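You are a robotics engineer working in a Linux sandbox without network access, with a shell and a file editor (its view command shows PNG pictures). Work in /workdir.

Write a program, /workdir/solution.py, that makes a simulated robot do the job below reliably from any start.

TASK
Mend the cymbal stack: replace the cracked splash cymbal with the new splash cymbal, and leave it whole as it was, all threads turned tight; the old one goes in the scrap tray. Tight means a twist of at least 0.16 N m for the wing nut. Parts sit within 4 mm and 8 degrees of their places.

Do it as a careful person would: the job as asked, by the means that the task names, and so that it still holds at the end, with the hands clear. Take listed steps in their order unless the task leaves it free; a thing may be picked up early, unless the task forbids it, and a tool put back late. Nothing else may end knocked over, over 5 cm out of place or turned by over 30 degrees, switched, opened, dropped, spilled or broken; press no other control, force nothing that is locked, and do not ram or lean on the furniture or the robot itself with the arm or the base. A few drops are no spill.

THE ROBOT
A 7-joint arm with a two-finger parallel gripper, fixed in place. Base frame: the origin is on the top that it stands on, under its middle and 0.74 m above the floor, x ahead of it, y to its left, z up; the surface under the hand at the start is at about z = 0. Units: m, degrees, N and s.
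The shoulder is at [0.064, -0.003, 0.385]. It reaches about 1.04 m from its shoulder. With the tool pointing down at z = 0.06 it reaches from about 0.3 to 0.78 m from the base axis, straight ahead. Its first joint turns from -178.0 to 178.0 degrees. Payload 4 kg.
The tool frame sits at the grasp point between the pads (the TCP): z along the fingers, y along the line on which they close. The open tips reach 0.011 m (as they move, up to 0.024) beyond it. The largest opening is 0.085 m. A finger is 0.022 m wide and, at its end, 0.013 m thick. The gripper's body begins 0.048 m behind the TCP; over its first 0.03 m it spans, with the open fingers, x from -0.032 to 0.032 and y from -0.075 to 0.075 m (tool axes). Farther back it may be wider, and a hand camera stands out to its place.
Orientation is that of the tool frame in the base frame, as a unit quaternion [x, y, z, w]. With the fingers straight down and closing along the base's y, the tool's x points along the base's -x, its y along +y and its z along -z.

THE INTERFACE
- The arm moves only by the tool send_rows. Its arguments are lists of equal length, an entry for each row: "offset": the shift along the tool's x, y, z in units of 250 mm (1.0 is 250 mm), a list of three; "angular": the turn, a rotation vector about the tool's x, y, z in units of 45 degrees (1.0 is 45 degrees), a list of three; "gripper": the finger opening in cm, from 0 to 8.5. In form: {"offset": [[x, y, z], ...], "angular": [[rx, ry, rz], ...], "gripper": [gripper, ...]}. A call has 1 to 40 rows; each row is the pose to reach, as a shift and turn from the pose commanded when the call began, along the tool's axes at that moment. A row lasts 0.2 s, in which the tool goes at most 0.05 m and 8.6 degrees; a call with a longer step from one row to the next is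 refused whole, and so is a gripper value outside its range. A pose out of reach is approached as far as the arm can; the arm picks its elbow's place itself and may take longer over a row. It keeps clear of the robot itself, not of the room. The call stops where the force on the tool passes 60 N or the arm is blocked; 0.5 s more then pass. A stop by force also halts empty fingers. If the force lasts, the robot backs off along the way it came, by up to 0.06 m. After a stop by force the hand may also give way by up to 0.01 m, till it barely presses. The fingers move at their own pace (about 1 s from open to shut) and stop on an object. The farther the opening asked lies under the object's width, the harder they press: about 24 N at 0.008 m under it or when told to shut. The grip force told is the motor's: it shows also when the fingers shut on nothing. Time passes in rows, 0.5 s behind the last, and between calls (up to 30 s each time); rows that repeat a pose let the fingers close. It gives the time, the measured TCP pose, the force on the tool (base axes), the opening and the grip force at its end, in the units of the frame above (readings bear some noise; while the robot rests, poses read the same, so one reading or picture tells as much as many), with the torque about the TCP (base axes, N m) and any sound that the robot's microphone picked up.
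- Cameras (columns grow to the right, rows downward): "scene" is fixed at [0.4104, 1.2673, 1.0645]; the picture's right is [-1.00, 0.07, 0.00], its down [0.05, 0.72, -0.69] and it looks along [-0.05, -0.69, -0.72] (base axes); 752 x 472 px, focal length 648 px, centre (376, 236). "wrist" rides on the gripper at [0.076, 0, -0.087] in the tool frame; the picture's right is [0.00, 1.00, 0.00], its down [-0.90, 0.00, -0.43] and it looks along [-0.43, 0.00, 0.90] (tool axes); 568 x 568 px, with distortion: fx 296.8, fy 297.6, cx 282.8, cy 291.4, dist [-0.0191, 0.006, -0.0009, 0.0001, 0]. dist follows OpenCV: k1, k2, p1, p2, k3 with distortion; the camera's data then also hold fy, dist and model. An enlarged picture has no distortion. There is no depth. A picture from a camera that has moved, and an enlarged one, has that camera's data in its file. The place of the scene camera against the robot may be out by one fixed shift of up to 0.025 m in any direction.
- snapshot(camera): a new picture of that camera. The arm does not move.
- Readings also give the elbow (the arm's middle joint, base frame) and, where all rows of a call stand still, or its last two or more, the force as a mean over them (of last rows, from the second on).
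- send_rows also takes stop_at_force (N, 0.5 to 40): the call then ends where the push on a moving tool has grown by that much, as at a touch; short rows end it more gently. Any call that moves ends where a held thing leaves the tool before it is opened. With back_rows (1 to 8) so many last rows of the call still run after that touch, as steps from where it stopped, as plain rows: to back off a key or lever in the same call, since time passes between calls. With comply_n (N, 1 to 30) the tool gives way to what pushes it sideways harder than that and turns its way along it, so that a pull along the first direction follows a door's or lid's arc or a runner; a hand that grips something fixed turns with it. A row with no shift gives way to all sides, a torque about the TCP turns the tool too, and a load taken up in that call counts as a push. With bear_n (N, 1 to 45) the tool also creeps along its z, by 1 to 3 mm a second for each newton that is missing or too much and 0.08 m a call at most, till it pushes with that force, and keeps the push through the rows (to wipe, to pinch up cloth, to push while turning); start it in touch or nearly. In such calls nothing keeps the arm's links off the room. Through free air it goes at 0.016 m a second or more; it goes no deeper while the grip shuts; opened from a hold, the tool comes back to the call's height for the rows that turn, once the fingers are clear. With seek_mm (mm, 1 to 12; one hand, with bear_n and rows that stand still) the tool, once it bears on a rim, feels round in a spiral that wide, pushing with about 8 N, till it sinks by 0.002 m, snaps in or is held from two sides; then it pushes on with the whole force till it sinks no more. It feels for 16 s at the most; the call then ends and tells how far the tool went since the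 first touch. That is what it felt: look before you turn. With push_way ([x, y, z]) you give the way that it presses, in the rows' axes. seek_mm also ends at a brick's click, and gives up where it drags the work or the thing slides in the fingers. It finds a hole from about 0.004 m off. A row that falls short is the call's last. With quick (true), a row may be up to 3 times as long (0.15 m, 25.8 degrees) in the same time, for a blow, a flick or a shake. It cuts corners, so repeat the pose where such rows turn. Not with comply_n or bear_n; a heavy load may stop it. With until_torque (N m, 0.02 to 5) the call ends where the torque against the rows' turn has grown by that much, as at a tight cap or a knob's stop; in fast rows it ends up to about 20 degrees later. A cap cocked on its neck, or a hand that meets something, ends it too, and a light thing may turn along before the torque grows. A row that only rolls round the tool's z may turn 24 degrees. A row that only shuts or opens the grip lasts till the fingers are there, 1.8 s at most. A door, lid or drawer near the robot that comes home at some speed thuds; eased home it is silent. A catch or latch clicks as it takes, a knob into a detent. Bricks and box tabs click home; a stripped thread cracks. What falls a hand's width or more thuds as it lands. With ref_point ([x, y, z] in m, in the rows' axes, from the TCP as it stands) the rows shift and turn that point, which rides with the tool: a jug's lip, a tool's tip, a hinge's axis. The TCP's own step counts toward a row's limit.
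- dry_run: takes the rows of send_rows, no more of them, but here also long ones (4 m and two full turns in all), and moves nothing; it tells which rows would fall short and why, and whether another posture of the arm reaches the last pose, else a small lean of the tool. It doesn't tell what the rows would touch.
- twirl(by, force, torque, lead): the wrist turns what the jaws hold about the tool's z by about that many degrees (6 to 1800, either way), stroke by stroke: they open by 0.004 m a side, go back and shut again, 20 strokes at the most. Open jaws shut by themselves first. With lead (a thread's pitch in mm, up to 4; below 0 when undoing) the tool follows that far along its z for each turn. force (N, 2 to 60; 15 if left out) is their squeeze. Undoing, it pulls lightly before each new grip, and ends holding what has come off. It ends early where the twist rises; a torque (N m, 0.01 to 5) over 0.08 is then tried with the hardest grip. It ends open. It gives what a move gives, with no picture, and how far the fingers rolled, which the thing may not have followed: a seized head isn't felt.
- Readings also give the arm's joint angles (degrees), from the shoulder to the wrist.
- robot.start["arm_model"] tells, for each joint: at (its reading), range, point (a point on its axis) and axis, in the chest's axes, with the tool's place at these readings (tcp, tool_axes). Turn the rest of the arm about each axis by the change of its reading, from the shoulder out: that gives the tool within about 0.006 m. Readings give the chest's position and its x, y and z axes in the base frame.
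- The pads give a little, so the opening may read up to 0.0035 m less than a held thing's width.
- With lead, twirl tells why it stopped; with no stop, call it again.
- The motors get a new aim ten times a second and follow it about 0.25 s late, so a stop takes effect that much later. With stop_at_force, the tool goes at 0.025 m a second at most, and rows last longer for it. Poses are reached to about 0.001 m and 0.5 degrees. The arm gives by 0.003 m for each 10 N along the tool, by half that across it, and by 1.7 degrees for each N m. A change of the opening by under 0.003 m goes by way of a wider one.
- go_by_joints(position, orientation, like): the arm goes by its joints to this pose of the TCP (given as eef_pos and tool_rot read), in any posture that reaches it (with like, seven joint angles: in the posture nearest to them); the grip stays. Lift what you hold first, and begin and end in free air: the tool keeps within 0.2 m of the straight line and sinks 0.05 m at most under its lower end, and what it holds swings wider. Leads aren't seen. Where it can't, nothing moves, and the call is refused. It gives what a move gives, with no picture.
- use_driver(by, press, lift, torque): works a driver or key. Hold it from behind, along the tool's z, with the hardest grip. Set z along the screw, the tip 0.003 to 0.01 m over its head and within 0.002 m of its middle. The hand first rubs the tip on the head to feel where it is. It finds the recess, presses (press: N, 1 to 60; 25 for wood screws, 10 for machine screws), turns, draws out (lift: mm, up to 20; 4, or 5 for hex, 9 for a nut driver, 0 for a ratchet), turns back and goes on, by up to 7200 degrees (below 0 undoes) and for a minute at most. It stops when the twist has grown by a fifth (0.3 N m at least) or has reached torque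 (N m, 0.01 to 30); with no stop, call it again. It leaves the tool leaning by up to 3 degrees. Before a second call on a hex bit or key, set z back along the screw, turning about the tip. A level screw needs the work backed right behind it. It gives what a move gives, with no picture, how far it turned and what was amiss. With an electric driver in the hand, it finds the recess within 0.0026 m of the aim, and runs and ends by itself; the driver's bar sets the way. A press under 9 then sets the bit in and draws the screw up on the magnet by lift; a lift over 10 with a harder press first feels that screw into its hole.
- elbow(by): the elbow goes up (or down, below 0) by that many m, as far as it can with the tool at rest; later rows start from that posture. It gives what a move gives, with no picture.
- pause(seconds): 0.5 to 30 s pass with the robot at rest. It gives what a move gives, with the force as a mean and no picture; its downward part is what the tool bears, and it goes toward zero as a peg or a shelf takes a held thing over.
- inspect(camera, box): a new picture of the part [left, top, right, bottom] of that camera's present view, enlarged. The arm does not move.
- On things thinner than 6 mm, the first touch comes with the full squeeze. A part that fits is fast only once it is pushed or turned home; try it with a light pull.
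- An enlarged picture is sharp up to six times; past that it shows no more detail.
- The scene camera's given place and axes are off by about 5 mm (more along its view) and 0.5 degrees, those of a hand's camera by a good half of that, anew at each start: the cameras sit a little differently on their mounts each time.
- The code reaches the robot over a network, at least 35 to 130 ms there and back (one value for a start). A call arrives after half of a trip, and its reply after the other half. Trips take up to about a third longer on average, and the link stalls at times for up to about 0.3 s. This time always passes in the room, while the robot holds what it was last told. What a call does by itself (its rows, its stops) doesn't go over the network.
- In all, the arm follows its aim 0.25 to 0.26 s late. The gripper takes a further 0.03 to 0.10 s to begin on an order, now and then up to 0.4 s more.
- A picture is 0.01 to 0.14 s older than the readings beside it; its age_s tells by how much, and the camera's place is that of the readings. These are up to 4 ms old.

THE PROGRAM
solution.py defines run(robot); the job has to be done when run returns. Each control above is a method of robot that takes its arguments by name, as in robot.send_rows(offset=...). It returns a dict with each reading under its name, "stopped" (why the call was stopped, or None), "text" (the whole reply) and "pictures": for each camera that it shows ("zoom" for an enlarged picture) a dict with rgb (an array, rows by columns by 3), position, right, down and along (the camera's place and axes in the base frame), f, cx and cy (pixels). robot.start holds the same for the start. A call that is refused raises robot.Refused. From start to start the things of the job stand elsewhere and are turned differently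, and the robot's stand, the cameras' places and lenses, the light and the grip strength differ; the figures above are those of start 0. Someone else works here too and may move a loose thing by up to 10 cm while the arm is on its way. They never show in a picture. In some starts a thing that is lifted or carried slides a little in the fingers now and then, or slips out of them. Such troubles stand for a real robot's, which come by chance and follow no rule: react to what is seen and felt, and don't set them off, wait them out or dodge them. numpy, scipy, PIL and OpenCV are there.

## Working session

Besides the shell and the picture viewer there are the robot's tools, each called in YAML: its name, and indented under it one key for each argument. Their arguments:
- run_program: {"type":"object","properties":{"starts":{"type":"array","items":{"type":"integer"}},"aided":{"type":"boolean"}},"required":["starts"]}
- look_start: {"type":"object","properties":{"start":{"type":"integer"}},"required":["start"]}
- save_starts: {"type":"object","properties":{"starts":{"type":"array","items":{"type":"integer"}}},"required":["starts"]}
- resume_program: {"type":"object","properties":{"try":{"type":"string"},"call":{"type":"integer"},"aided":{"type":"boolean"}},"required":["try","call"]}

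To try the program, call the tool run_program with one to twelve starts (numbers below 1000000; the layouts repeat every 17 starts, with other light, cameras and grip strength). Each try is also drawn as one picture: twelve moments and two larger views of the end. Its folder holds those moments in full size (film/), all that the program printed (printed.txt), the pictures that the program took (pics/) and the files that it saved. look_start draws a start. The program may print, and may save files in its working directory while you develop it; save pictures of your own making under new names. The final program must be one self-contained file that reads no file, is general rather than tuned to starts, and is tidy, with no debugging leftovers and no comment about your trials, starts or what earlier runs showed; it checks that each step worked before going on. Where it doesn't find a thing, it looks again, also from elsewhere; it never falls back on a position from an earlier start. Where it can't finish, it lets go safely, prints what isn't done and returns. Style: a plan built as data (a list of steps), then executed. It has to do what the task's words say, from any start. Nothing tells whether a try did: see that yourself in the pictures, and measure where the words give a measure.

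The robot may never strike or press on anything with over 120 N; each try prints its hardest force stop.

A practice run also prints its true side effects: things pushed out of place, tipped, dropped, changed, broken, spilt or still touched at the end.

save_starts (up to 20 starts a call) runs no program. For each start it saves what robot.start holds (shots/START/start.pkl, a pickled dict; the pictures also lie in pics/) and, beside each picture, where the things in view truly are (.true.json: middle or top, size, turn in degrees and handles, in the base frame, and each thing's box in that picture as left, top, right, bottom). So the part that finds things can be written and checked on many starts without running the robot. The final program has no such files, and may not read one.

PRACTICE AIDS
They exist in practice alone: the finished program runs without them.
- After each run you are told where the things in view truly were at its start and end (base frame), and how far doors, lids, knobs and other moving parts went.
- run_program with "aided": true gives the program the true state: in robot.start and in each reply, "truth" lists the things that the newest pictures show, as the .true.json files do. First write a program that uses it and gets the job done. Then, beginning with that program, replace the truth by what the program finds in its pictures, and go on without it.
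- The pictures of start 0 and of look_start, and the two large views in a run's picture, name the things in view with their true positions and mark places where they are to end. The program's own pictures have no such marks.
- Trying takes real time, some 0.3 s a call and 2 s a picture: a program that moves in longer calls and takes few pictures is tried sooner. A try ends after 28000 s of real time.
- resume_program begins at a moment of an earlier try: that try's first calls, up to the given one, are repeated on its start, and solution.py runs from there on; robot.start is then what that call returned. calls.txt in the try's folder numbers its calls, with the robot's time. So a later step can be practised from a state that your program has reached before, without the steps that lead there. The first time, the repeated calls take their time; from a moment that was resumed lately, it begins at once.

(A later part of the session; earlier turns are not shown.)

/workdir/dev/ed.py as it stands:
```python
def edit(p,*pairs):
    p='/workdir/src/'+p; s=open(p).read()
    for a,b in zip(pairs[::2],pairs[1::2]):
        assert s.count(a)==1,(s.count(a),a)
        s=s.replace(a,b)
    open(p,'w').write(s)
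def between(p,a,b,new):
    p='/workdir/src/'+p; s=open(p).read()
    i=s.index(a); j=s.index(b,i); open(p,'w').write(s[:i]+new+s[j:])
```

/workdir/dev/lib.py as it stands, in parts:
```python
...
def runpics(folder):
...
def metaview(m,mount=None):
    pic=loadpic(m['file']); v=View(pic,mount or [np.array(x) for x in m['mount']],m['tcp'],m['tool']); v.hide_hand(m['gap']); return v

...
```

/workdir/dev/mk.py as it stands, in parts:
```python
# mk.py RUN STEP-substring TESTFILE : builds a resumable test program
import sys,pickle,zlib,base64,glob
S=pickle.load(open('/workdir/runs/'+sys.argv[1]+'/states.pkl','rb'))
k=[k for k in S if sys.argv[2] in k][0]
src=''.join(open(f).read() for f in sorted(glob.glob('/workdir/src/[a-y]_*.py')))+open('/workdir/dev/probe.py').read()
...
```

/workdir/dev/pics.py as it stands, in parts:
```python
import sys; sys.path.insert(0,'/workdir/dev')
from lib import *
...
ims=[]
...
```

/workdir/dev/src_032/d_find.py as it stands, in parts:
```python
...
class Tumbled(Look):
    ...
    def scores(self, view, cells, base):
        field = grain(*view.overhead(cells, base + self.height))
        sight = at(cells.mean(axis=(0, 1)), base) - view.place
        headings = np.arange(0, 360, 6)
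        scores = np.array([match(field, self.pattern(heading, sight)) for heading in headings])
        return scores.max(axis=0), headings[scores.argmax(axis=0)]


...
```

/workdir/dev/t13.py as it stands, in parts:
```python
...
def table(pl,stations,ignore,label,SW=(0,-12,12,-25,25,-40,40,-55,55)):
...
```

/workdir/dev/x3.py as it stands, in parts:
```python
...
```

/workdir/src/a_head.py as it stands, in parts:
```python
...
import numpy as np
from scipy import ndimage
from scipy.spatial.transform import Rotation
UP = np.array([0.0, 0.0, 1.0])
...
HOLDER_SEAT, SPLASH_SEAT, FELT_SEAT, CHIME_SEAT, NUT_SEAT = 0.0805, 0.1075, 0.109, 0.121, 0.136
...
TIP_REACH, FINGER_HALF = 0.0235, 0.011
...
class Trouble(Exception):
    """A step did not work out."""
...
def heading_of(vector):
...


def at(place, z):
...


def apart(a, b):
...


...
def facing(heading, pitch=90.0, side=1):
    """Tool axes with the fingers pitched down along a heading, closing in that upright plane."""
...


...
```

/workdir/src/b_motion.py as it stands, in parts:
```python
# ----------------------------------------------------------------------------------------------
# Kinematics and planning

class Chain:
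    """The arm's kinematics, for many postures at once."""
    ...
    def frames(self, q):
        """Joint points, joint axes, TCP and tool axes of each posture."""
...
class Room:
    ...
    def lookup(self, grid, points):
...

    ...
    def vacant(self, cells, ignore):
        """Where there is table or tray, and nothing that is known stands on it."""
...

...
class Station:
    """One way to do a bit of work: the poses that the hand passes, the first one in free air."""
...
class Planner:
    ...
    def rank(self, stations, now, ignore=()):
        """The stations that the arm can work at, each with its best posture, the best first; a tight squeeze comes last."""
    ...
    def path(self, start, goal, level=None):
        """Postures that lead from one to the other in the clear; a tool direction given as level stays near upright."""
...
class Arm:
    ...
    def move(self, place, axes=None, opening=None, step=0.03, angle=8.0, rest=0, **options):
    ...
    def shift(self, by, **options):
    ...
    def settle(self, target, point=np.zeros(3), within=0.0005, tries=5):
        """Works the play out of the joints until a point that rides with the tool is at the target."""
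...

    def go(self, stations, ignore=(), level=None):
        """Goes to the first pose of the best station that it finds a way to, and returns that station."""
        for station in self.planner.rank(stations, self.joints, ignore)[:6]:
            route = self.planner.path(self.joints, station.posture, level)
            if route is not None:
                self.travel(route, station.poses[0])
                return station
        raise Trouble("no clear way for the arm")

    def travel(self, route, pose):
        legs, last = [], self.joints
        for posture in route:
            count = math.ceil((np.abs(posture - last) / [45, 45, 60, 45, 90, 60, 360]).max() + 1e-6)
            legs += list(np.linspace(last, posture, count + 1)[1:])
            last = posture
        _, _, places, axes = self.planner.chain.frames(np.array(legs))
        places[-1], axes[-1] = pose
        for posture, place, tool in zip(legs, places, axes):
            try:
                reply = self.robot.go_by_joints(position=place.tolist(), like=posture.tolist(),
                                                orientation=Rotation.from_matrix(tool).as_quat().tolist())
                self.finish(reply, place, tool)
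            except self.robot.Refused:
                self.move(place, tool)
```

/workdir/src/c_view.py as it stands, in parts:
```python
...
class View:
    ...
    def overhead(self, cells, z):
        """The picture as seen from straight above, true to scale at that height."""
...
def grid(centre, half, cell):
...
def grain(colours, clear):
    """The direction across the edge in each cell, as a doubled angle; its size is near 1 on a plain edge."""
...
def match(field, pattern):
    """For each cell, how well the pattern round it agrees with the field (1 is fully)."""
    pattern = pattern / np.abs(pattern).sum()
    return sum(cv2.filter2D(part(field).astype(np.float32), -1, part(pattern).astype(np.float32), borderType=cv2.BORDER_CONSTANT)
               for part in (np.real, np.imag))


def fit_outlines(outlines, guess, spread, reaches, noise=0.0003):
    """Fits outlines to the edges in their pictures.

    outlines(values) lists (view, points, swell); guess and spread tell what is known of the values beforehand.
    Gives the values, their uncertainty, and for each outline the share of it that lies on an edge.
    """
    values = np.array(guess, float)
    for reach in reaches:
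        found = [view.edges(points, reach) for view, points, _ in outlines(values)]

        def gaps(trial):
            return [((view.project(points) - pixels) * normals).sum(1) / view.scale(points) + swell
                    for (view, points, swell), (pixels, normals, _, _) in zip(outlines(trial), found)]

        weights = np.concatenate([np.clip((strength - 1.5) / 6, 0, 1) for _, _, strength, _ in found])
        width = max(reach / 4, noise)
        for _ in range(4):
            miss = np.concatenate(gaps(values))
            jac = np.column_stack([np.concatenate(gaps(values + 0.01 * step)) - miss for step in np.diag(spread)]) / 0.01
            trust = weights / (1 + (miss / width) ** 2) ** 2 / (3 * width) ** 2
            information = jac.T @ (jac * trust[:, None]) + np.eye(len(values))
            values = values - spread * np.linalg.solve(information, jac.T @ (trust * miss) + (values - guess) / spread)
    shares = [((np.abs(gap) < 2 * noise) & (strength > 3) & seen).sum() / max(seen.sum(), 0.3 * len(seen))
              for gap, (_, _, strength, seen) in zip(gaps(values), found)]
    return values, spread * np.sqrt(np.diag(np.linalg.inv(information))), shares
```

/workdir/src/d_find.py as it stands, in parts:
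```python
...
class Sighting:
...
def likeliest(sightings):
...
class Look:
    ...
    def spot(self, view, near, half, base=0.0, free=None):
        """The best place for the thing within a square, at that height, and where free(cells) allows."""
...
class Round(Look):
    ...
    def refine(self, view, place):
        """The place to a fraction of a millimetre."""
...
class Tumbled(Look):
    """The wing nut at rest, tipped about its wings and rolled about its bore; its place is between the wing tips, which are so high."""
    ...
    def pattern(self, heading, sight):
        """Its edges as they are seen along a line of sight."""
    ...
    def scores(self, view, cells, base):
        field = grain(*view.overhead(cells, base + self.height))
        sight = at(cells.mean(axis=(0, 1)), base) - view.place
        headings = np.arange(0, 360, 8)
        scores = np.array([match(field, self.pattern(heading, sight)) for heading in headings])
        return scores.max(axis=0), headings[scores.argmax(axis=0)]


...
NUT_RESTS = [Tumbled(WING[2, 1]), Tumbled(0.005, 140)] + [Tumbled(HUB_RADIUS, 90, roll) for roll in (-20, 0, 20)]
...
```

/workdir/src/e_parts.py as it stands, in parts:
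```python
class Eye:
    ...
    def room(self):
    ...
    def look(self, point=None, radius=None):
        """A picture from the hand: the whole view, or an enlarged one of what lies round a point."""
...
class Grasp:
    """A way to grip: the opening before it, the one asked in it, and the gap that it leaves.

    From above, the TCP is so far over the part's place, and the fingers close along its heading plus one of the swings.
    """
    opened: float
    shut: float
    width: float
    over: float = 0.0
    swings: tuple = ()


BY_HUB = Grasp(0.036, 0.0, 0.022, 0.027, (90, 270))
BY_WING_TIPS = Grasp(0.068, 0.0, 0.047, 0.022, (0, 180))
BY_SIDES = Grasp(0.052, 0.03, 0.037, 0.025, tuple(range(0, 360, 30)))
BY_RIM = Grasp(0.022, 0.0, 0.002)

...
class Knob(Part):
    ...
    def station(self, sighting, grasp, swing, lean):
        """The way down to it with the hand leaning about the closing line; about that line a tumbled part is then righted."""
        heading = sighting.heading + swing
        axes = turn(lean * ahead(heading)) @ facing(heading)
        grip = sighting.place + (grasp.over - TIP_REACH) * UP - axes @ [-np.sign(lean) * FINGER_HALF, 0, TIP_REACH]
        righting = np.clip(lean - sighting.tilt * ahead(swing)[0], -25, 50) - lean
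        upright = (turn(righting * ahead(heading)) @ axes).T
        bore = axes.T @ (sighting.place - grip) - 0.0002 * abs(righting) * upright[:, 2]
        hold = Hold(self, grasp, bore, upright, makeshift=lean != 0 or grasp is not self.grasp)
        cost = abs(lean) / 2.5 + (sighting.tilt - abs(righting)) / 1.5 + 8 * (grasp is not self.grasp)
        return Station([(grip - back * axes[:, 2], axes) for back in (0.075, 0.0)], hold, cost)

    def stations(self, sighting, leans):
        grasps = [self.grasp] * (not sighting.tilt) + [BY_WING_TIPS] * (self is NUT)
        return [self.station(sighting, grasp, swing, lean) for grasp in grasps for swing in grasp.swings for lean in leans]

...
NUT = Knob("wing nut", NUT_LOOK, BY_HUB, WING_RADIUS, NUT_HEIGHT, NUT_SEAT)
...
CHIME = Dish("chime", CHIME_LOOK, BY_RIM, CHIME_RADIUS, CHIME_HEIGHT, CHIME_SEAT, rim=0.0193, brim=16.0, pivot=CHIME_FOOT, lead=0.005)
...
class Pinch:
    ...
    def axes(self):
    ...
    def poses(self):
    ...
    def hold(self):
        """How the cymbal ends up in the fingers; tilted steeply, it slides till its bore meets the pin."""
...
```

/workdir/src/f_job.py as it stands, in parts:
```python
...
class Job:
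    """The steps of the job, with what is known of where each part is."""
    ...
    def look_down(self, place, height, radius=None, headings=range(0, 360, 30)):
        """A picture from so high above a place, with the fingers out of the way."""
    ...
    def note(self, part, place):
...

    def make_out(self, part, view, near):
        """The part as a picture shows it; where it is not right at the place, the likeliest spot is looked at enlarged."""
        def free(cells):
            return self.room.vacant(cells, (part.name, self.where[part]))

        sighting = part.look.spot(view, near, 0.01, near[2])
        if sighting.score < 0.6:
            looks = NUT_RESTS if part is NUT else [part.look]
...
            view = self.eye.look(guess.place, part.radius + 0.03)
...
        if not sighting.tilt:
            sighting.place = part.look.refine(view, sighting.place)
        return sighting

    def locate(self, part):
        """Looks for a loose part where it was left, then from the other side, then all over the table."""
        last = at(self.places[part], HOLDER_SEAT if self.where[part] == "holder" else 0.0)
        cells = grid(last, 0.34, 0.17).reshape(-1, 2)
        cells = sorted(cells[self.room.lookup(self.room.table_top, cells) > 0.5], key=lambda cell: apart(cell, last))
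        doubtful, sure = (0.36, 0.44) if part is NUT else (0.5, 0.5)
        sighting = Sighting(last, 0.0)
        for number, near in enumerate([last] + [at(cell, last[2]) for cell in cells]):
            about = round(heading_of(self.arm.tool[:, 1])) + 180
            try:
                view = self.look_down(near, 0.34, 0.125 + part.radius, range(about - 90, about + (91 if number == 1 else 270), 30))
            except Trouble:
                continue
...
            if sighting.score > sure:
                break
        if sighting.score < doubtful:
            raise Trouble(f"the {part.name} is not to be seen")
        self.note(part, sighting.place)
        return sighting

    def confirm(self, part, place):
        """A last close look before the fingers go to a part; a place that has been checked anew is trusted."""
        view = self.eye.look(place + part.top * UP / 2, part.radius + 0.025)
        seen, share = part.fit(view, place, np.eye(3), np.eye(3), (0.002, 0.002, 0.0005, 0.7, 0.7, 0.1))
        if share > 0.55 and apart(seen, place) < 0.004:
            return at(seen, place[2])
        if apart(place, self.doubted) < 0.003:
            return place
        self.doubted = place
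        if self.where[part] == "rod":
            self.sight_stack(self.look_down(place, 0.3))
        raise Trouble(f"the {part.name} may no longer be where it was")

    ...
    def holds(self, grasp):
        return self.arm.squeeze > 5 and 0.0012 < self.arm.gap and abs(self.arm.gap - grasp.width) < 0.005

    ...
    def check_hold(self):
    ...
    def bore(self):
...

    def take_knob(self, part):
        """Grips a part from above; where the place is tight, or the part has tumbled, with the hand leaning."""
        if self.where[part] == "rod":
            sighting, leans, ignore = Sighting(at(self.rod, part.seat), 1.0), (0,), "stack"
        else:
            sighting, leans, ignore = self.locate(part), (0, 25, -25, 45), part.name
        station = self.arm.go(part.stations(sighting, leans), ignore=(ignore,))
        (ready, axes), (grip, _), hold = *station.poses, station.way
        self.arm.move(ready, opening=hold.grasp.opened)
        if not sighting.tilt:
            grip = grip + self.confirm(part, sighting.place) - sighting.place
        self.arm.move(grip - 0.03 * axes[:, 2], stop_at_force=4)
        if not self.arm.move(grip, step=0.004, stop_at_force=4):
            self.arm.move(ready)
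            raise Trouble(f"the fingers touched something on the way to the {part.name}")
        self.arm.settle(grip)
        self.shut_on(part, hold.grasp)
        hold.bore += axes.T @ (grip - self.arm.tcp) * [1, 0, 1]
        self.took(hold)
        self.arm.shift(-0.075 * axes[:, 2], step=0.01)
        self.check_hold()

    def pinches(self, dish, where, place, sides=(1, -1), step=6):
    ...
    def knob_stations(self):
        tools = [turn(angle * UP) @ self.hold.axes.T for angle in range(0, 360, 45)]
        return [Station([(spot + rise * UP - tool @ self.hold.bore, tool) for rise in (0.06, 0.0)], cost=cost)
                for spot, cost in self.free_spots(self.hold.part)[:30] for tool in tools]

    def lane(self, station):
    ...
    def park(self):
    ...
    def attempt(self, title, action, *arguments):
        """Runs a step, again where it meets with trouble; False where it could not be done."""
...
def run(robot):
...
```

```bash
cd /workdir; python3 - <<'E'
import sys,re; sys.path.insert(0,'dev')
from ed import *
edit('e_parts.py','''BY_SIDES = Grasp''','''BY_ENDS = Grasp(0.05, 0.0, 0.018, 0.027, (90, 270))
BY_SIDES = Grasp''','''        grasps = [self.grasp] * (not sighting.tilt) + [BY_WING_TIPS] * (self is NUT)
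''','''        grasps = [BY_ENDS if sighting.tilt else self.grasp] + [BY_WING_TIPS] * (self is NUT)
''','for back in (0.075, 0.0)]','for back in (0.05 if lean else 0.075, 0.0)]')
edit('f_job.py','self.locate(part), (0, 25, -25, 45), part.name','self.locate(part), (0, 12, -12, 25, -25, 35, 45), part.name',
'''        self.arm.shift(-0.075 * axes[:, 2], step=0.01)
        self.check_hold()
''','''        self.arm.move(ready, step=0.01)
        self.check_hold()
''','''        return [Station([(spot + rise * UP - tool @ self.hold.bore, tool) for rise in (0.06, 0.0)], cost=cost)
''','''        return [Station([(spot + rise * UP - tool @ self.hold.bore, tool) for rise in (0.06, 0.0)],
                        cost=cost + 10 * self.hold.makeshift * apart(spot, self.arm.tcp))
''')
between('b_motion.py','    def go(self','    def travel','''    def go(self, stations, ignore=(), level=None):
        """Goes to the first pose of the best station that it finds a way to, and returns that station."""
        choices = []
        for station in self.planner.rank(stations, self.joints, ignore)[:8]:
            if choices and station.cost >= min(choices)[0]:
                break
            route = self.planner.path(self.joints, station.posture, level)
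            if route is not None:
                choices.append((station.cost + self.planner.risk([self.joints] + route), len(choices), station, route))
        if not choices:
            raise Trouble("no clear way for the arm")
        *_, station, route = min(choices)
        self.travel(route, station.poses[0])
        return station

''')
edit('b_motion.py','''

# ----------------------------------------------------------------------------------------------
# Moving''','''
    def risk(self, route):
        """The cost of carrying a load along a route: it grows with how far and how high that goes."""
        places = self.chain.frames(np.vstack([np.linspace(a, b, 10) for a, b in zip(route, route[1:])]))[2]
        way, height = np.linalg.norm(np.diff(places, axis=0), axis=1).sum(), places[:, 2].max() - places[[0, -1], 2].max()
        return (2 * way + 20 * height) * (len(self.load) > 0)


# ----------------------------------------------------------------------------------------------
# Moving''')
edit('d_find.py','headings = np.arange(0, 360, 8)\n        scores','headings = np.arange(0, 360, 8)\n        scores')
E
python3 - <<'E'
import sys; sys.path.insert(0,'/workdir/dev')
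from lib import *
import cProfile,pstats
M=runpics('/workdir/runs/040_start63'); v=metaview(M[2]); c=np.array(M[2]['T']['wing nut'][0]['centre'])
cProfile.run('NUT_RESTS[2].spot(v,c,0.125)','/tmp/p'); pstats.Stats('/tmp/p').sort_stats('cumtime').print_stats(9)
E
```

```text
Mon Dec 21 18:10:39 2026    /tmp/p

         13627 function calls in 5.235 seconds

   Ordered by: cumulative time
   List reduced from 111 to 9 due to restriction <9>

   ncalls  tottime  percall  cumtime  percall filename:lineno(function)
        1    0.000    0.000    5.235    5.235 {built-in method builtins.exec}
        1    0.000    0.000    5.235    5.235 <string>:1(<module>)
        1    0.003    0.003    5.235    5.235 sol:643(spot)
        1    0.003    0.003    5.223    5.223 sol:716(scores)
       45    0.002    0.000    4.773    0.106 sol:587(match)
       45    0.013    0.000    4.770    0.106 {built-in method builtins.sum}
      135    0.002    0.000    4.756    0.035 sol:590(<genexpr>)
       90    4.738    0.053    4.738    0.053 {filter2D}
        2    0.157    0.078    0.157    0.078 {method 'argmax' of 'numpy.ndarray' objects}
```

```bash
cd /workdir; python3 - <<'E'
import sys; sys.path.insert(0,'/workdir/dev')
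from lib import *
from scipy import signal
M=runpics('/workdir/runs/040_start63'); v=metaview(M[2]); c=np.array(M[2]['T']['wing nut'][0]['centre'])
cells=grid(c,0.157,0.0008); F=grain(*v.overhead(cells,0.011)); P=NUT_RESTS[2].pattern(40,np.array([0,0,-1.]))
def m2(field,pattern):
    kernel=np.conj(pattern[::-1,::-1])/np.abs(pattern).sum()
    return signal.fftconvolve(field.astype(np.complex64),kernel.astype(np.complex64),'same').real
for f in (match,m2,match,m2):
    t=time.time(); r=f(F,P); print(time.time()-t, r.max())
print(np.abs(match(F,P)-m2(F,P)).max(), cv2.getNumThreads())
E
```

```text
0.10444879531860352 0.26064068
0.007790565490722656 0.26064068
0.10088849067687988 0.26064068
0.009472370147705078 0.26064068
4.4703484e-08 2
```

```bash
cd /workdir; python3 - <<'E'
import sys,re; sys.path.insert(0,'dev')
from ed import *
between('c_view.py','    pattern = pattern / np.abs(pattern).sum()','def fit_outlines','''    kernel = np.conj(pattern[::-1, ::-1]) / np.abs(pattern).sum()
    return signal.fftconvolve(field.astype(np.complex64), kernel.astype(np.complex64), "same").real


''')
edit('a_head.py','from scipy import ndimage','from scipy import ndimage, signal')
edit('d_find.py','headings = np.arange(0, 360, 8)\n        scores','headings = np.arange(0, 360, 6)\n        scores')
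E
python3 dev/mk.py 032_start63 "take off the chime" x3.py "N=6; SEED=1"
```

```text
take off the chime with the top felt call 107 130888
```

resume_program:
  try: "032_start63"
  call: 107
  aided: true

```text
start 63: the program ran to its end; ended at 684 s after 198 calls; force stops 0; side effects: none; picture: runs/041_start63/film.png
truly, at the start (base frame, m): cymbal stand middle [0.396, 0.354, 0.075], turned -135.0 degrees; new splash cymbal middle [0.255, 0.2, 0.074], turned -112.0 degrees; cup chime middle [0.396, 0.353, 0.131], turned -135.0 degrees; cymbal felt middle [0.396, 0.353, 0.129], turned -135.0 degrees; wing nut middle [0.396, 0.354, 0.147], turned -135.0 degrees; cracked splash cymbal middle [0.396, 0.354, 0.101], turned -135.0 degrees; scrap tray top [0.664, 0.452, 0.004], turned -128.0 degrees
truly, at the end (base frame, m): cymbal stand middle [0.396, 0.353, 0.075], turned -135.0 degrees; new splash cymbal middle [0.255, 0.2, 0.074], turned -112.0 degrees; cup chime middle [0.396, 0.353, 0.131], turned -135.0 degrees; cymbal felt middle [0.396, 0.353, 0.129], turned -135.0 degrees; wing nut middle [0.572, 0.278, 0.012], turned -158.0 degrees; cracked splash cymbal middle [0.396, 0.354, 0.101], turned -135.0 degrees; scrap tray top [0.664, 0.452, 0.004], turned -128.0 degrees; scrap tray middle [0.664, 0.452, 0.013], turned -128.0 degrees; cymbal holder middle [0.255, 0.2, 0.046], turned -112.0 degrees; cymbal leaflet middle [0.387, -0.017, 0.133], turned -132.0 degrees; folded teal t-shirt middle [0.757, 0.439, -0.184], turned -134.0 degrees; folded teal t-shirt middle [0.766, 0.439, -0.204], turned -136.0 degrees; shirt board middle [0.764, 0.438, -0.217], turned -135.0 degrees; block board middle [0.594, 0.269, -0.35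], turned -135.0 degrees; short block middle [0.594, 0.415, -0.333], turned -135.0 degrees
  seen t0 h72 s0.81 r203 true t0 y-109 off 0
drop 0
  seen t90 h330 s0.55 r241 true t90 y153 off 6
take: anew
  seen t90 h18 s0.48 r273 true t90 y-165 off 6
take: anew
  seen t0 h288 s0.72 r224 true t0 y105 off 1
drop 1
  seen t90 h204 s0.51 r189 true t90 y25 off 7
take: anew
  seen t0 h186 s0.60 r256 true t0 y-173 off 1
drop 2
  seen t90 h168 s0.52 r188 true t90 y-12 off 7
take: anew
  seen t0 h192 s0.65 r244 true t0 y-169 off 1
drop 3
  seen t90 h222 s0.49 r189 true t90 y-135 off 6
take: anew
  seen t0 h66 s0.85 r267 true t0 y64 off 0
drop 4
  seen t0 h30 s0.65 r291 true t0 y-151 off 1
take: anew
  seen t0 h30 s0.82 r251 true t0 y-151 off 0
```

```bash
cd /workdir; cat > dev/x4.py <<'E'
def tru(spy, key):
    return [t for t in (spy.last.get('truth') or []) if key in t['name']]
def test(job, spy):
    arm = job.arm; spy.rnd = np.random.default_rng(SEED); key = 'nut' if PART is NUT else 'felt'
    _loc = Job.locate
    def loc(self, part):
        s = _loc(self, part); t = sorted(tru(spy, key), key=lambda t: apart(t['centre'], s.place))
        print(f'  seen t{s.tilt:.0f} s{s.score:.2f} r{apart(s.place, self.rod)*1e3:.0f}', t and f"true t{t[0]['tilt']} z{t[0]['centre'][2]} off {apart(t[0]['centre'], s.place)*1e3:.0f}")
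        return s
    Job.locate = loc
    _rec = Job.recover
    def rec(self):
        b = self.bore(); _rec(self); self.look_down(at(b, 0), 0.45)
        print(f'drop at r{apart(b, job.rod)*1e3:.0f} z{b[2]*1e3:.0f}:', self.where[PART], [f"r{apart(t['centre'], job.rod)*1e3:.0f} z{t['centre'][2]*1e3:.0f} t{t['tilt']}" for t in tru(spy, key) if t['centre'][2] < 0.09 or abs(t['centre'][2] - 0.101) > 0.001 or t['tilt']])
        if STOP and any(t['centre'][2] > 0.03 and apart(t['centre'], job.rod) > 0.004 for t in tru(spy, key)):
            for h in (0, 120): self.look_down(at(job.rod, 0.13), 0.22, 0.085, headings=range(h, h + 120, 30))
            raise SystemError('on the stack')
    Job.recover = rec
    def get(self):
        if self.hold is None: self.take_knob(PART)
        if self.hold.makeshift: self.park(); raise Trouble('anew')
    def carry(self):
        if self.hold is None: get(self); self.park()
        else: self.park()
    for i in range(N):
        if not job.attempt('take', get): return
        arm.go([Station([(at(job.rod, 0.19 + PART.grasp.over), facing(h))]) for h in range(0, 360, 30)])
        spy.inject = lambda who, name, kw: name == 'go_by_joints'
        if not job.attempt('park', carry): return
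E
python3 dev/mk.py 032_start63 "take off the chime" x4.py "N=6; SEED=1; PART=NUT; STOP=True"
```

```text
take off the chime with the top felt call 107 131559
```

resume_program:
  try: "032_start63"
  call: 107
  aided: true

```text
start 63: the program ran to its end; ended at 258 s after 27 calls; force stops 0; side effects: none; picture: runs/042_start63/film.png
truly, at the start (base frame, m): cymbal stand middle [0.396, 0.354, 0.075], turned -135.0 degrees; new splash cymbal middle [0.255, 0.2, 0.074], turned -112.0 degrees; cup chime middle [0.396, 0.353, 0.131], turned -135.0 degrees; cymbal felt middle [0.396, 0.353, 0.129], turned -135.0 degrees; wing nut middle [0.396, 0.354, 0.147], turned -135.0 degrees; cracked splash cymbal middle [0.396, 0.354, 0.101], turned -135.0 degrees; scrap tray top [0.664, 0.452, 0.004], turned -128.0 degrees
truly, at the end (base frame, m): cymbal stand middle [0.396, 0.353, 0.075], turned -135.0 degrees; new splash cymbal middle [0.255, 0.2, 0.074], turned -112.0 degrees; cymbal felt middle [0.396, 0.354, 0.115], turned -135.0 degrees; cup chime middle [0.396, 0.353, 0.131], turned -135.0 degrees; cymbal felt middle [0.396, 0.354, 0.129], turned -145.0 degrees; wing nut middle [0.419, 0.346, 0.143], turned -143.0 degrees; cracked splash cymbal middle [0.396, 0.354, 0.101], turned -135.0 degrees; scrap tray top [0.664, 0.452, 0.004], turned -128.0 degrees; scrap tray middle [0.664, 0.452, 0.013], turned -128.0 degrees; cymbal holder middle [0.255, 0.2, 0.046], turned -112.0 degrees; cymbal leaflet middle [0.387, -0.017, 0.133], turned -132.0 degrees
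  seen t0 s0.81 r203 true t0 z0.012 off 0
park: the part left the fingers
drop at r140 z191: astray ['r24 z143 t160']
Traceback (most recent call last):
  File "solution.py", line 1866, in run
    test(job, spy)
    ~~~~^^^^^^^^^^
  File "solution.py", line 1900, in test
    if not job.attempt('park', carry): return
           ~~~~~~~~~~~^^^^^^^^^^^^^^^
  File "solution.py", line 1850, in att
    return _att(self, title, *a)
  File "solution.py", line 1717, in attempt
    self.recover()
    ~~~~~~~~~~~~^^
  File "solution.py", line 1888, in rec
    raise SystemError('on the stack')
SystemError: on the stack
```

```bash
cd /workdir; grep INJECT runs/042_start63/trace.txt; python3 dev/pics.py 042_start63 3,4 600 | cut -c1-80
```

```text
   INJECT attempt>carry>park>go>go after 0 rows of 35 mm
3 attempt>rec>look_down>look [421.  308.7 259.8] [('cymbal felt', [396.0, 354.0,
4 attempt>rec>look_down>look [441.2 379.5 259.6] [('new splash cymbal', [255.0, 
```

View /workdir/v/m.png

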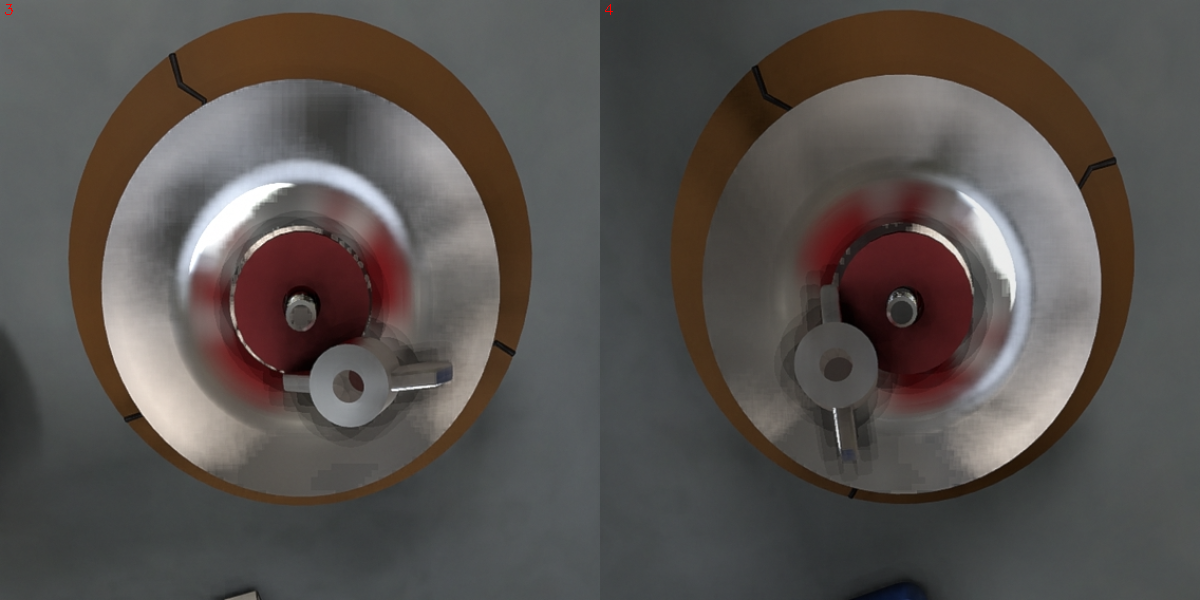

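```bash
cd /workdir; cat > dev/t37.py <<'E'
import sys; sys.path.insert(0,'/workdir/dev')
from lib import *
ANY=[Tumbled(0.012,tilt,roll) for tilt in range(0,181,30) for roll in ((0,) if tilt in (0,180) else (-30,0,30))]
for run,idx in (('042_start63',(2,3,4)),('041_start63',()),('032_start63',None),('032_start71',None)):
    M=runpics('/workdir/runs/'+run)
    if idx is None: idx=[i for i,m in enumerate(M) if 'set_nut_on>look' in m['who'] or 'check_stack' in m['who']]
    for i in idx:
        m=M[i]; v=metaview(m); rod=np.array(m['rod']); t0=time.time()
        free=lambda c: np.abs(np.linalg.norm(c-rod[:2],axis=2)-0.032)<0.02
        S=sorted([(r.spot(v,rod,0.05,0.135,free),r) for r in ANY],key=lambda s:-s[0].score)
        t=m['T'].get('wing nut',[None])[0]
        print(run,i,m['who'][-25:],t and (t['tilt'],t['yaw']),' '.join(f"{s.score:.2f}/t{r.tilt}r{r.roll}h{s.heading:.0f}/{apart(s.place,t['centre'])*1e3:.0f}" for s,r in S[:4]),f'{time.time()-t0:.0f}s')
E
python3 dev/t37.py
```

```text
042_start63 2 ttempt>rec>look_down>look (160, -143.0) 0.49/t150r30h72/10 0.46/t30r0h270/8 0.45/t180r0h30/4 0.45/t30r30h264/8 7s
042_start63 3 ttempt>rec>look_down>look (160, -143.0) 0.52/t30r-30h240/4 0.52/t30r0h210/3 0.51/t30r30h180/2 0.50/t0r0h216/3 6s
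042_start63 4 ttempt>rec>look_down>look (160, -143.0) 0.51/t180r0h216/4 0.50/t0r0h36/1 0.44/t150r30h72/7 0.43/t30r30h198/2 5s
032_start63 29 t>attempt>set_nut_on>look (0, -107.0) 0.41/t60r0h36/33 0.40/t60r30h30/33 0.40/t60r-30h36/33 0.37/t90r-30h78/35 6s
032_start63 32 heck_stack>look_down>look (0, -104.0) 0.39/t90r-30h48/32 0.38/t90r30h42/32 0.37/t90r0h36/31 0.33/t120r30h288/12 7s
032_start71 33 t>attempt>set_nut_on>look (0, 9.0) 0.40/t90r-30h36/16 0.39/t90r0h36/16 0.39/t120r-30h204/18 0.37/t150r-30h204/12 7s
032_start71 35 heck_stack>look_down>look (0, 1.0) 0.43/t90r-30h48/32 0.41/t90r30h48/32 0.39/t90r0h48/32 0.39/t150r-30h60/12 8s
```

```bash
cd /workdir; python3 - <<'E'
import sys,re; sys.path.insert(0,'dev')
from ed import *
f='f_job.py'
between(f,'    def make_out','    def confirm','''    def make_out(self, part, view, near):
        """The part as a picture shows it; where it is not right at the place, the likeliest spot is looked at enlarged."""
        def free(cells):
            if self.on_stack(near):
                return np.abs(np.linalg.norm(cells - self.rod[:2], axis=2) - 0.037) < 0.025
            return self.room.vacant(cells, (part.name, self.where[part]))

        sighting = part.look.spot(view, near, 0.01, near[2], free if self.on_stack(near) else None)
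        if sighting.score < 0.6:
            looks = NUT_RESTS if part is NUT else [part.look]
            guess = likeliest(look.spot(view, near, 0.125, near[2], free) for look in looks)
            view = self.eye.look(guess.place, part.radius + 0.03)
            sighting = likeliest(look.spot(view, guess.place, 0.015, near[2], free) for look in looks)
        if self.on_stack(near):
            sighting.score -= 0.06
        elif not sighting.tilt:
            sighting.place = part.look.refine(view, sighting.place)
        return sighting

    def on_stack(self, place):
        return place[2] > 0.09

    def locate(self, part):
        """Looks for a loose part where it was left, from the other side, on top of the stack, and then all over the table."""
        last = at(self.places[part], HOLDER_SEAT if self.where[part] == "holder" else 0.0)
        cells = grid(last, 0.34, 0.17).reshape(-1, 2)
        cells = sorted(cells[self.room.lookup(self.room.table_top, cells) > 0.5], key=lambda cell: apart(cell, last))
        lookouts = [last] + [at(cell, last[2]) for cell in cells]
        if self.where[part] == "astray":
            lookouts.insert(2, at(self.rod, NUT_SEAT if self.where[CHIME] == "rod" else SPLASH_SEAT - 0.008))
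        doubtful, sure = (0.36, 0.44) if part is NUT else (0.42, 0.5)
        sighting = Sighting(last, 0.0)
        for number, near in enumerate(lookouts):
            about = round(heading_of(self.arm.tool[:, 1])) + 180
            try:
                view = self.look_down(near, 0.34, 0.125 + part.radius, range(about - 90, about + (91 if number == 1 else 270), 30))
            except Trouble:
                continue
            sighting = likeliest([sighting, self.make_out(part, view, near)])
            if sighting.score > sure:
                break
        if sighting.score < doubtful:
            raise Trouble(f"the {part.name} is not to be seen")
        self.note(part, sighting.place)
        return sighting

''')
between(f,'    def take_knob','        self.arm.move(grip - 0.03','''    def take_knob(self, part):
        """Grips a part from above; where the place is tight, or the part has tumbled, with the hand leaning."""
        seated = self.where[part] == "rod"
        sighting = Sighting(at(self.rod, part.seat), 1.0) if seated else self.locate(part)
        on_stack = self.on_stack(sighting.place)
        stations = part.stations(sighting, (0,) if on_stack else (0, 12, -12, 25, -25, 35, 45))
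        if on_stack and not seated:
            for station in stations:
                (grip, axes), station.way.makeshift = station.poses[1], True
                station.cost += 100 * (abs((self.rod - grip) @ axes[:, 0]) < FINGER_HALF + 0.006)
        station = self.arm.go(stations, ignore=(part.name, "stack" if on_stack else "tray"))
        (ready, axes), (grip, _), hold = *station.poses, station.way
        self.arm.move(ready, opening=hold.grasp.opened)
        if seated or not (on_stack or sighting.tilt):
            grip = grip + self.confirm(part, sighting.place) - sighting.place
''')
edit(f,'''        if not self.arm.move(grip, step=0.004, stop_at_force=4):
            self.arm.move(ready)
            raise Trouble(f"the fingers touched something on the way to the {part.name}")
        self.arm.settle(grip)
''','''        if not self.arm.move(grip, step=0.004, stop_at_force=4):
            if self.arm.tcp[2] - grip[2] > 0.007:
                self.arm.move(ready)
                raise Trouble(f"the fingers touched something on the way to the {part.name}")
            grip = at(grip, self.arm.tcp[2] + 0.004)
        self.arm.settle(grip)
''')
E
python3 dev/mk.py 032_start63 "take off the chime" x4.py "N=6; SEED=1; PART=NUT; STOP=False"
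```

```text
take off the chime with the top felt call 107 132492
```

resume_program:
  try: "032_start63"
  call: 107
  aided: true

```text
start 63: the program ran to its end; ended at 1066 s after 299 calls; force stops 0; side effects: none; picture: runs/043_start63/film.png
truly, at the start (base frame, m): cymbal stand middle [0.396, 0.354, 0.075], turned -135.0 degrees; new splash cymbal middle [0.255, 0.2, 0.074], turned -112.0 degrees; cup chime middle [0.396, 0.353, 0.131], turned -135.0 degrees; cymbal felt middle [0.396, 0.353, 0.129], turned -135.0 degrees; wing nut middle [0.396, 0.354, 0.147], turned -135.0 degrees; cracked splash cymbal middle [0.396, 0.354, 0.101], turned -135.0 degrees; scrap tray top [0.664, 0.452, 0.004], turned -128.0 degrees
truly, at the end (base frame, m): cymbal stand middle [0.396, 0.353, 0.075], turned -135.0 degrees; new splash cymbal middle [0.255, 0.2, 0.074], turned -112.0 degrees; cup chime middle [0.397, 0.354, 0.131], turned -126.0 degrees; cymbal felt middle [0.395, 0.353, 0.129], turned -121.0 degrees; wing nut middle [0.414, 0.361, 0.138], turned -66.0 degrees; cracked splash cymbal middle [0.395, 0.353, 0.101], turned -133.0 degrees; scrap tray top [0.664, 0.452, 0.004], turned -128.0 degrees; cymbal holder middle [0.255, 0.2, 0.046], turned -112.0 degrees; scrap tray middle [0.664, 0.452, 0.013], turned -128.0 degrees; cymbal leaflet middle [0.387, -0.017, 0.133], turned -132.0 degrees
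  seen t0 s0.81 r203 true t0 z0.012 off 0
park: the part left the fingers
drop at r140 z191: astray ['r21 z140 t133']
  seen t140 s0.49 r18 true t133 z0.14 off 3
park: the fingers missed the wing nut
  seen t140 s0.47 r17 true t129 z0.139 off 3
park: the fingers missed the wing nut
  seen t140 s0.46 r17 true t129 z0.138 off 4
park: the fingers missed the wing nut
  seen t140 s0.43 r17 true t130 z0.138 off 4
park: the fingers missed the wing nut
  seen t140 s0.41 r17 true t129 z0.138 off 3
park: the fingers missed the wing nut
  seen t140 s0.42 r17 true t129 z0.138 off 3
park: the fingers missed the wing nut
  seen t140 s0.42 r17 true t129 z0.138 off 4
park: the fingers missed the wing nut
```

```bash
cd /workdir; grep -n "take_knob" runs/043_start63/trace.txt | grep -v "locate" | sed -n '8,26p' | cut -c1-150; python3 - <<'E'
import json
M=json.load(open('/workdir/runs/043_start63/meta.json'))
print([ (i,m['n']) for i,m in enumerate(M) if 'make_out' in m['who'] and m['tcp'][2]>0.33])
E
```

```text
14:11 236 attempt>get>take_knob>settle>shift>move [572.4, 252.1, 25.9] h-18 F[-0.4, -0.4, -1.1] T-0.03 g36.5/0 
15:12 237 attempt>get>take_knob>settle>shift>move [572.6, 253.3, 27.4] h-18 F[0.8, -0.1, -0.7] T0.01 g36.5/0 
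16:13 238 attempt>get>take_knob>settle>shift>move [571.2, 253.7, 27.3] h-18 F[0.2, 0.3, 0.1] T0.04 g36.5/0 
17:14 238 attempt>get>take_knob>settle>shift>move [572.2, 253.4, 27.2] h-18 F[-0.3, 0.6, 0.1] T0.03 g36.5/0 
18:15 240 attempt>get>take_knob>shut_on>grip>move [572.2, 253.4, 27.0] h-18 F[0.2, -0.3, -0.1] T0.01 g22.0/30 
19:16 242 attempt>get>take_knob>move [571.9, 253.5, 102.5] h-18 F[-0.2, -0.9, -0.3] T-0.01 g22.0/30 
75:33 282 attempt>carry>get>take_knob>go>go [413.7, 352.4, 232.8] h78 F[0.2, 0.2, -0.4] T-0.01 g62.1/0 q[44, 36, -1, 90, 1, 54, 123] dq1 
77:34 283 attempt>carry>get>take_knob>move [413.5, 352.5, 232.9] h78 F[0.1, 0.1, -0.0] T-0.04 g68.0/0 
78:35 286 attempt>carry>get>take_knob>move [413.4, 352.9, 187.6] h78 F[0.0, 0.3, 0.3] T-0.01 g67.5/0 
79:36 288 attempt>carry>get>take_knob>move [414.1, 351.9, 158.0] h78 F[0.4, 0.0, -0.4] T0.03 g67.5/0 
80:37 288 attempt>carry>get>take_knob>settle>shift>move [414.1, 353.2, 157.9] h78 F[-0.5, -0.4, 0.4] T0.02 g67.9/0 
81:38 289 attempt>carry>get>take_knob>settle>shift>move [413.0, 353.6, 158.1] h78 F[-0.4, 0.2, -0.9] T0.05 g67.9/0 
82:39 290 attempt>carry>get>take_knob>settle>shift>move [412.8, 352.3, 157.9] h78 F[-0.4, -0.1, -0.9] T0.0 g67.9/0 
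83:40 291 attempt>carry>get>take_knob>settle>shift>move [413.9, 352.1, 158.0] h78 F[0.1, -0.6, -0.1] T0.02 g67.9/0 
84:41 292 attempt>carry>get>take_knob>settle>shift>move [413.4, 353.3, 157.9] h78 F[-0.7, -0.9, 0.1] T-0.02 g67.9/0 
85:42 293 attempt>carry>get>take_knob>shut_on>grip>move [414.9, 354.4, 166.4] h78 F[-0.5, 0.7, 7.4] T0.08 g19.1/30 
86:43 296 attempt>carry>get>take_knob>shut_on>grip>move [414.5, 353.4, 170.8] h78 F[0.1, -0.1, -0.0] T-0.01 g67.7/0 
87:44 297 attempt>carry>get>take_knob>shut_on>shift>move [413.8, 352.3, 208.1] h78 F[-0.5, -0.2, -1.2] T0.02 g67.7/0 
134:54 338 attempt>carry>get>take_knob>go>go [413.2, 351.4, 233.4] h90 F[-0.7, 0.0, 0.6] T0.01 g67.7/0 q[42, 36, -4, 90, 3, 54, 133] dq4 
[(8, 32), (14, 53), (20, 69), (26, 85), (50, 138), (74, 192), (98, 250)]
```

```bash
cd /workdir; python3 - <<'E'
import sys,re; sys.path.insert(0,'dev')
from ed import *
edit('e_parts.py','and the gap that it leaves.','and the least and greatest gap that it leaves.','    width: float\n    over: float = 0.0','    gaps: tuple\n    over: float = 0.0',
'(0.036, 0.0, 0.022,','(0.036, 0.0, (0.017, 0.027),','(0.068, 0.0, 0.047,','(0.068, 0.0, (0.012, 0.053),','(0.05, 0.0, 0.018,','(0.05, 0.0, (0.012, 0.032),','(0.052, 0.03, 0.037,','(0.052, 0.03, (0.032, 0.042),','(0.022, 0.0, 0.002)','(0.022, 0.0, (0.0012, 0.007))')
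edit('f_job.py','0.0012 < self.arm.gap and abs(self.arm.gap - grasp.width) < 0.005','grasp.gaps[0] < self.arm.gap < grasp.gaps[1]')
E
python3 dev/mk.py 032_start63 "take off the chime" x4.py "N=6; SEED=1; PART=NUT; STOP=False"
```

```text
take off the chime with the top felt call 107 132535
```

resume_program:
  try: "032_start63"
  call: 107
  aided: true

```text
start 63: the program ran to its end; ended at 1542 s after 537 calls; force stops 0; side effects: none; picture: runs/044_start63/film.png
truly, at the start (base frame, m): cymbal stand middle [0.396, 0.354, 0.075], turned -135.0 degrees; new splash cymbal middle [0.255, 0.2, 0.074], turned -112.0 degrees; cup chime middle [0.396, 0.353, 0.131], turned -135.0 degrees; cymbal felt middle [0.396, 0.353, 0.129], turned -135.0 degrees; wing nut middle [0.396, 0.354, 0.147], turned -135.0 degrees; cracked splash cymbal middle [0.396, 0.354, 0.101], turned -135.0 degrees; scrap tray top [0.664, 0.452, 0.004], turned -128.0 degrees
truly, at the end (base frame, m): cymbal stand middle [0.396, 0.353, 0.075], turned -135.0 degrees; new splash cymbal middle [0.255, 0.2, 0.074], turned -112.0 degrees; cymbal felt middle [0.396, 0.353, 0.115], turned -135.0 degrees; cup chime middle [0.397, 0.353, 0.131], turned -134.0 degrees; cymbal felt middle [0.396, 0.353, 0.129], turned -140.0 degrees; wing nut middle [0.396, 0.353, 0.152], turned -148.0 degrees; cracked splash cymbal middle [0.396, 0.352, 0.101], turned -134.0 degrees; scrap tray top [0.664, 0.452, 0.004], turned -128.0 degrees; cymbal holder middle [0.255, 0.2, 0.046], turned -112.0 degrees; scrap tray middle [0.664, 0.452, 0.013], turned -128.0 degrees; cymbal leaflet middle [0.476, 0.05, 0.133], turned -136.0 degrees
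  seen t0 s0.82 r203 true t0 z0.012 off 0
park: the part left the fingers
drop at r140 z190: astray ['r146 z10 t90']
  seen t90 s0.45 r152 true t90 z0.01 off 6
park: the part left the fingers
drop at r144 z9: astray ['r131 z10 t90']
  seen t90 s0.49 r134 true t90 z0.01 off 5
park: anew
  seen t0 s0.63 r170 true t0 z0.012 off 1
  seen t0 s0.70 r202 true t0 z0.012 off 1
park: the part left the fingers
drop at r174 z194: astray ['r41 z150 t16']
  seen t0 s0.44 r41 true t16 z0.15 off 0
park: anew
  seen t0 s0.78 r192 true t0 z0.012 off 0
  seen t0 s0.77 r191 true t0 z0.012 off 0
park: the part left the fingers
drop at r176 z192: astray ['r288 z10 t90']
  seen t90 s0.48 r290 true t90 z0.01 off 4
park: anew
  seen t0 s0.64 r265 true t0 z0.012 off 1
  seen t0 s0.61 r201 true t0 z0.012 off 1
park: the part left the fingers
drop at r176 z191: astray ['r207 z10 t90']
  seen t90 s0.54 r206 true t90 z0.01 off 7
park: anew
  seen t0 s0.65 r214 true t0 z0.012 off 0
  seen t0 s0.81 r202 true t0 z0.012 off 0
park: the part left the fingers
drop at r142 z194: astray ['r1 z152 t0']
  seen t90 s0.39 r69 true t0 z0.152 off 70
park: the fingers touched something on the way to the wing nut
  seen t90 s0.39 r315 true t0 z0.152 off 314
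park: a pose was out of reach
  seen t90 s0.38 r214 true t0 z0.152 off 213
park: the fingers touched something on the way to the wing nut
  seen t140 s0.39 r72 true t0 z0.152 off 71
park: no clear way for the arm
  seen t90 s0.47 r75 true t0 z0.152 off 76
park: the fingers touched something on the way to the wing nut
  seen t90 s0.38 r71 true t0 z0.152 off 70
park: the fingers touched something on the way to the wing nut
  seen t90 s0.41 r66 true t0 z0.152 off 66
park: the fingers touched something on the way to the wing nut
```

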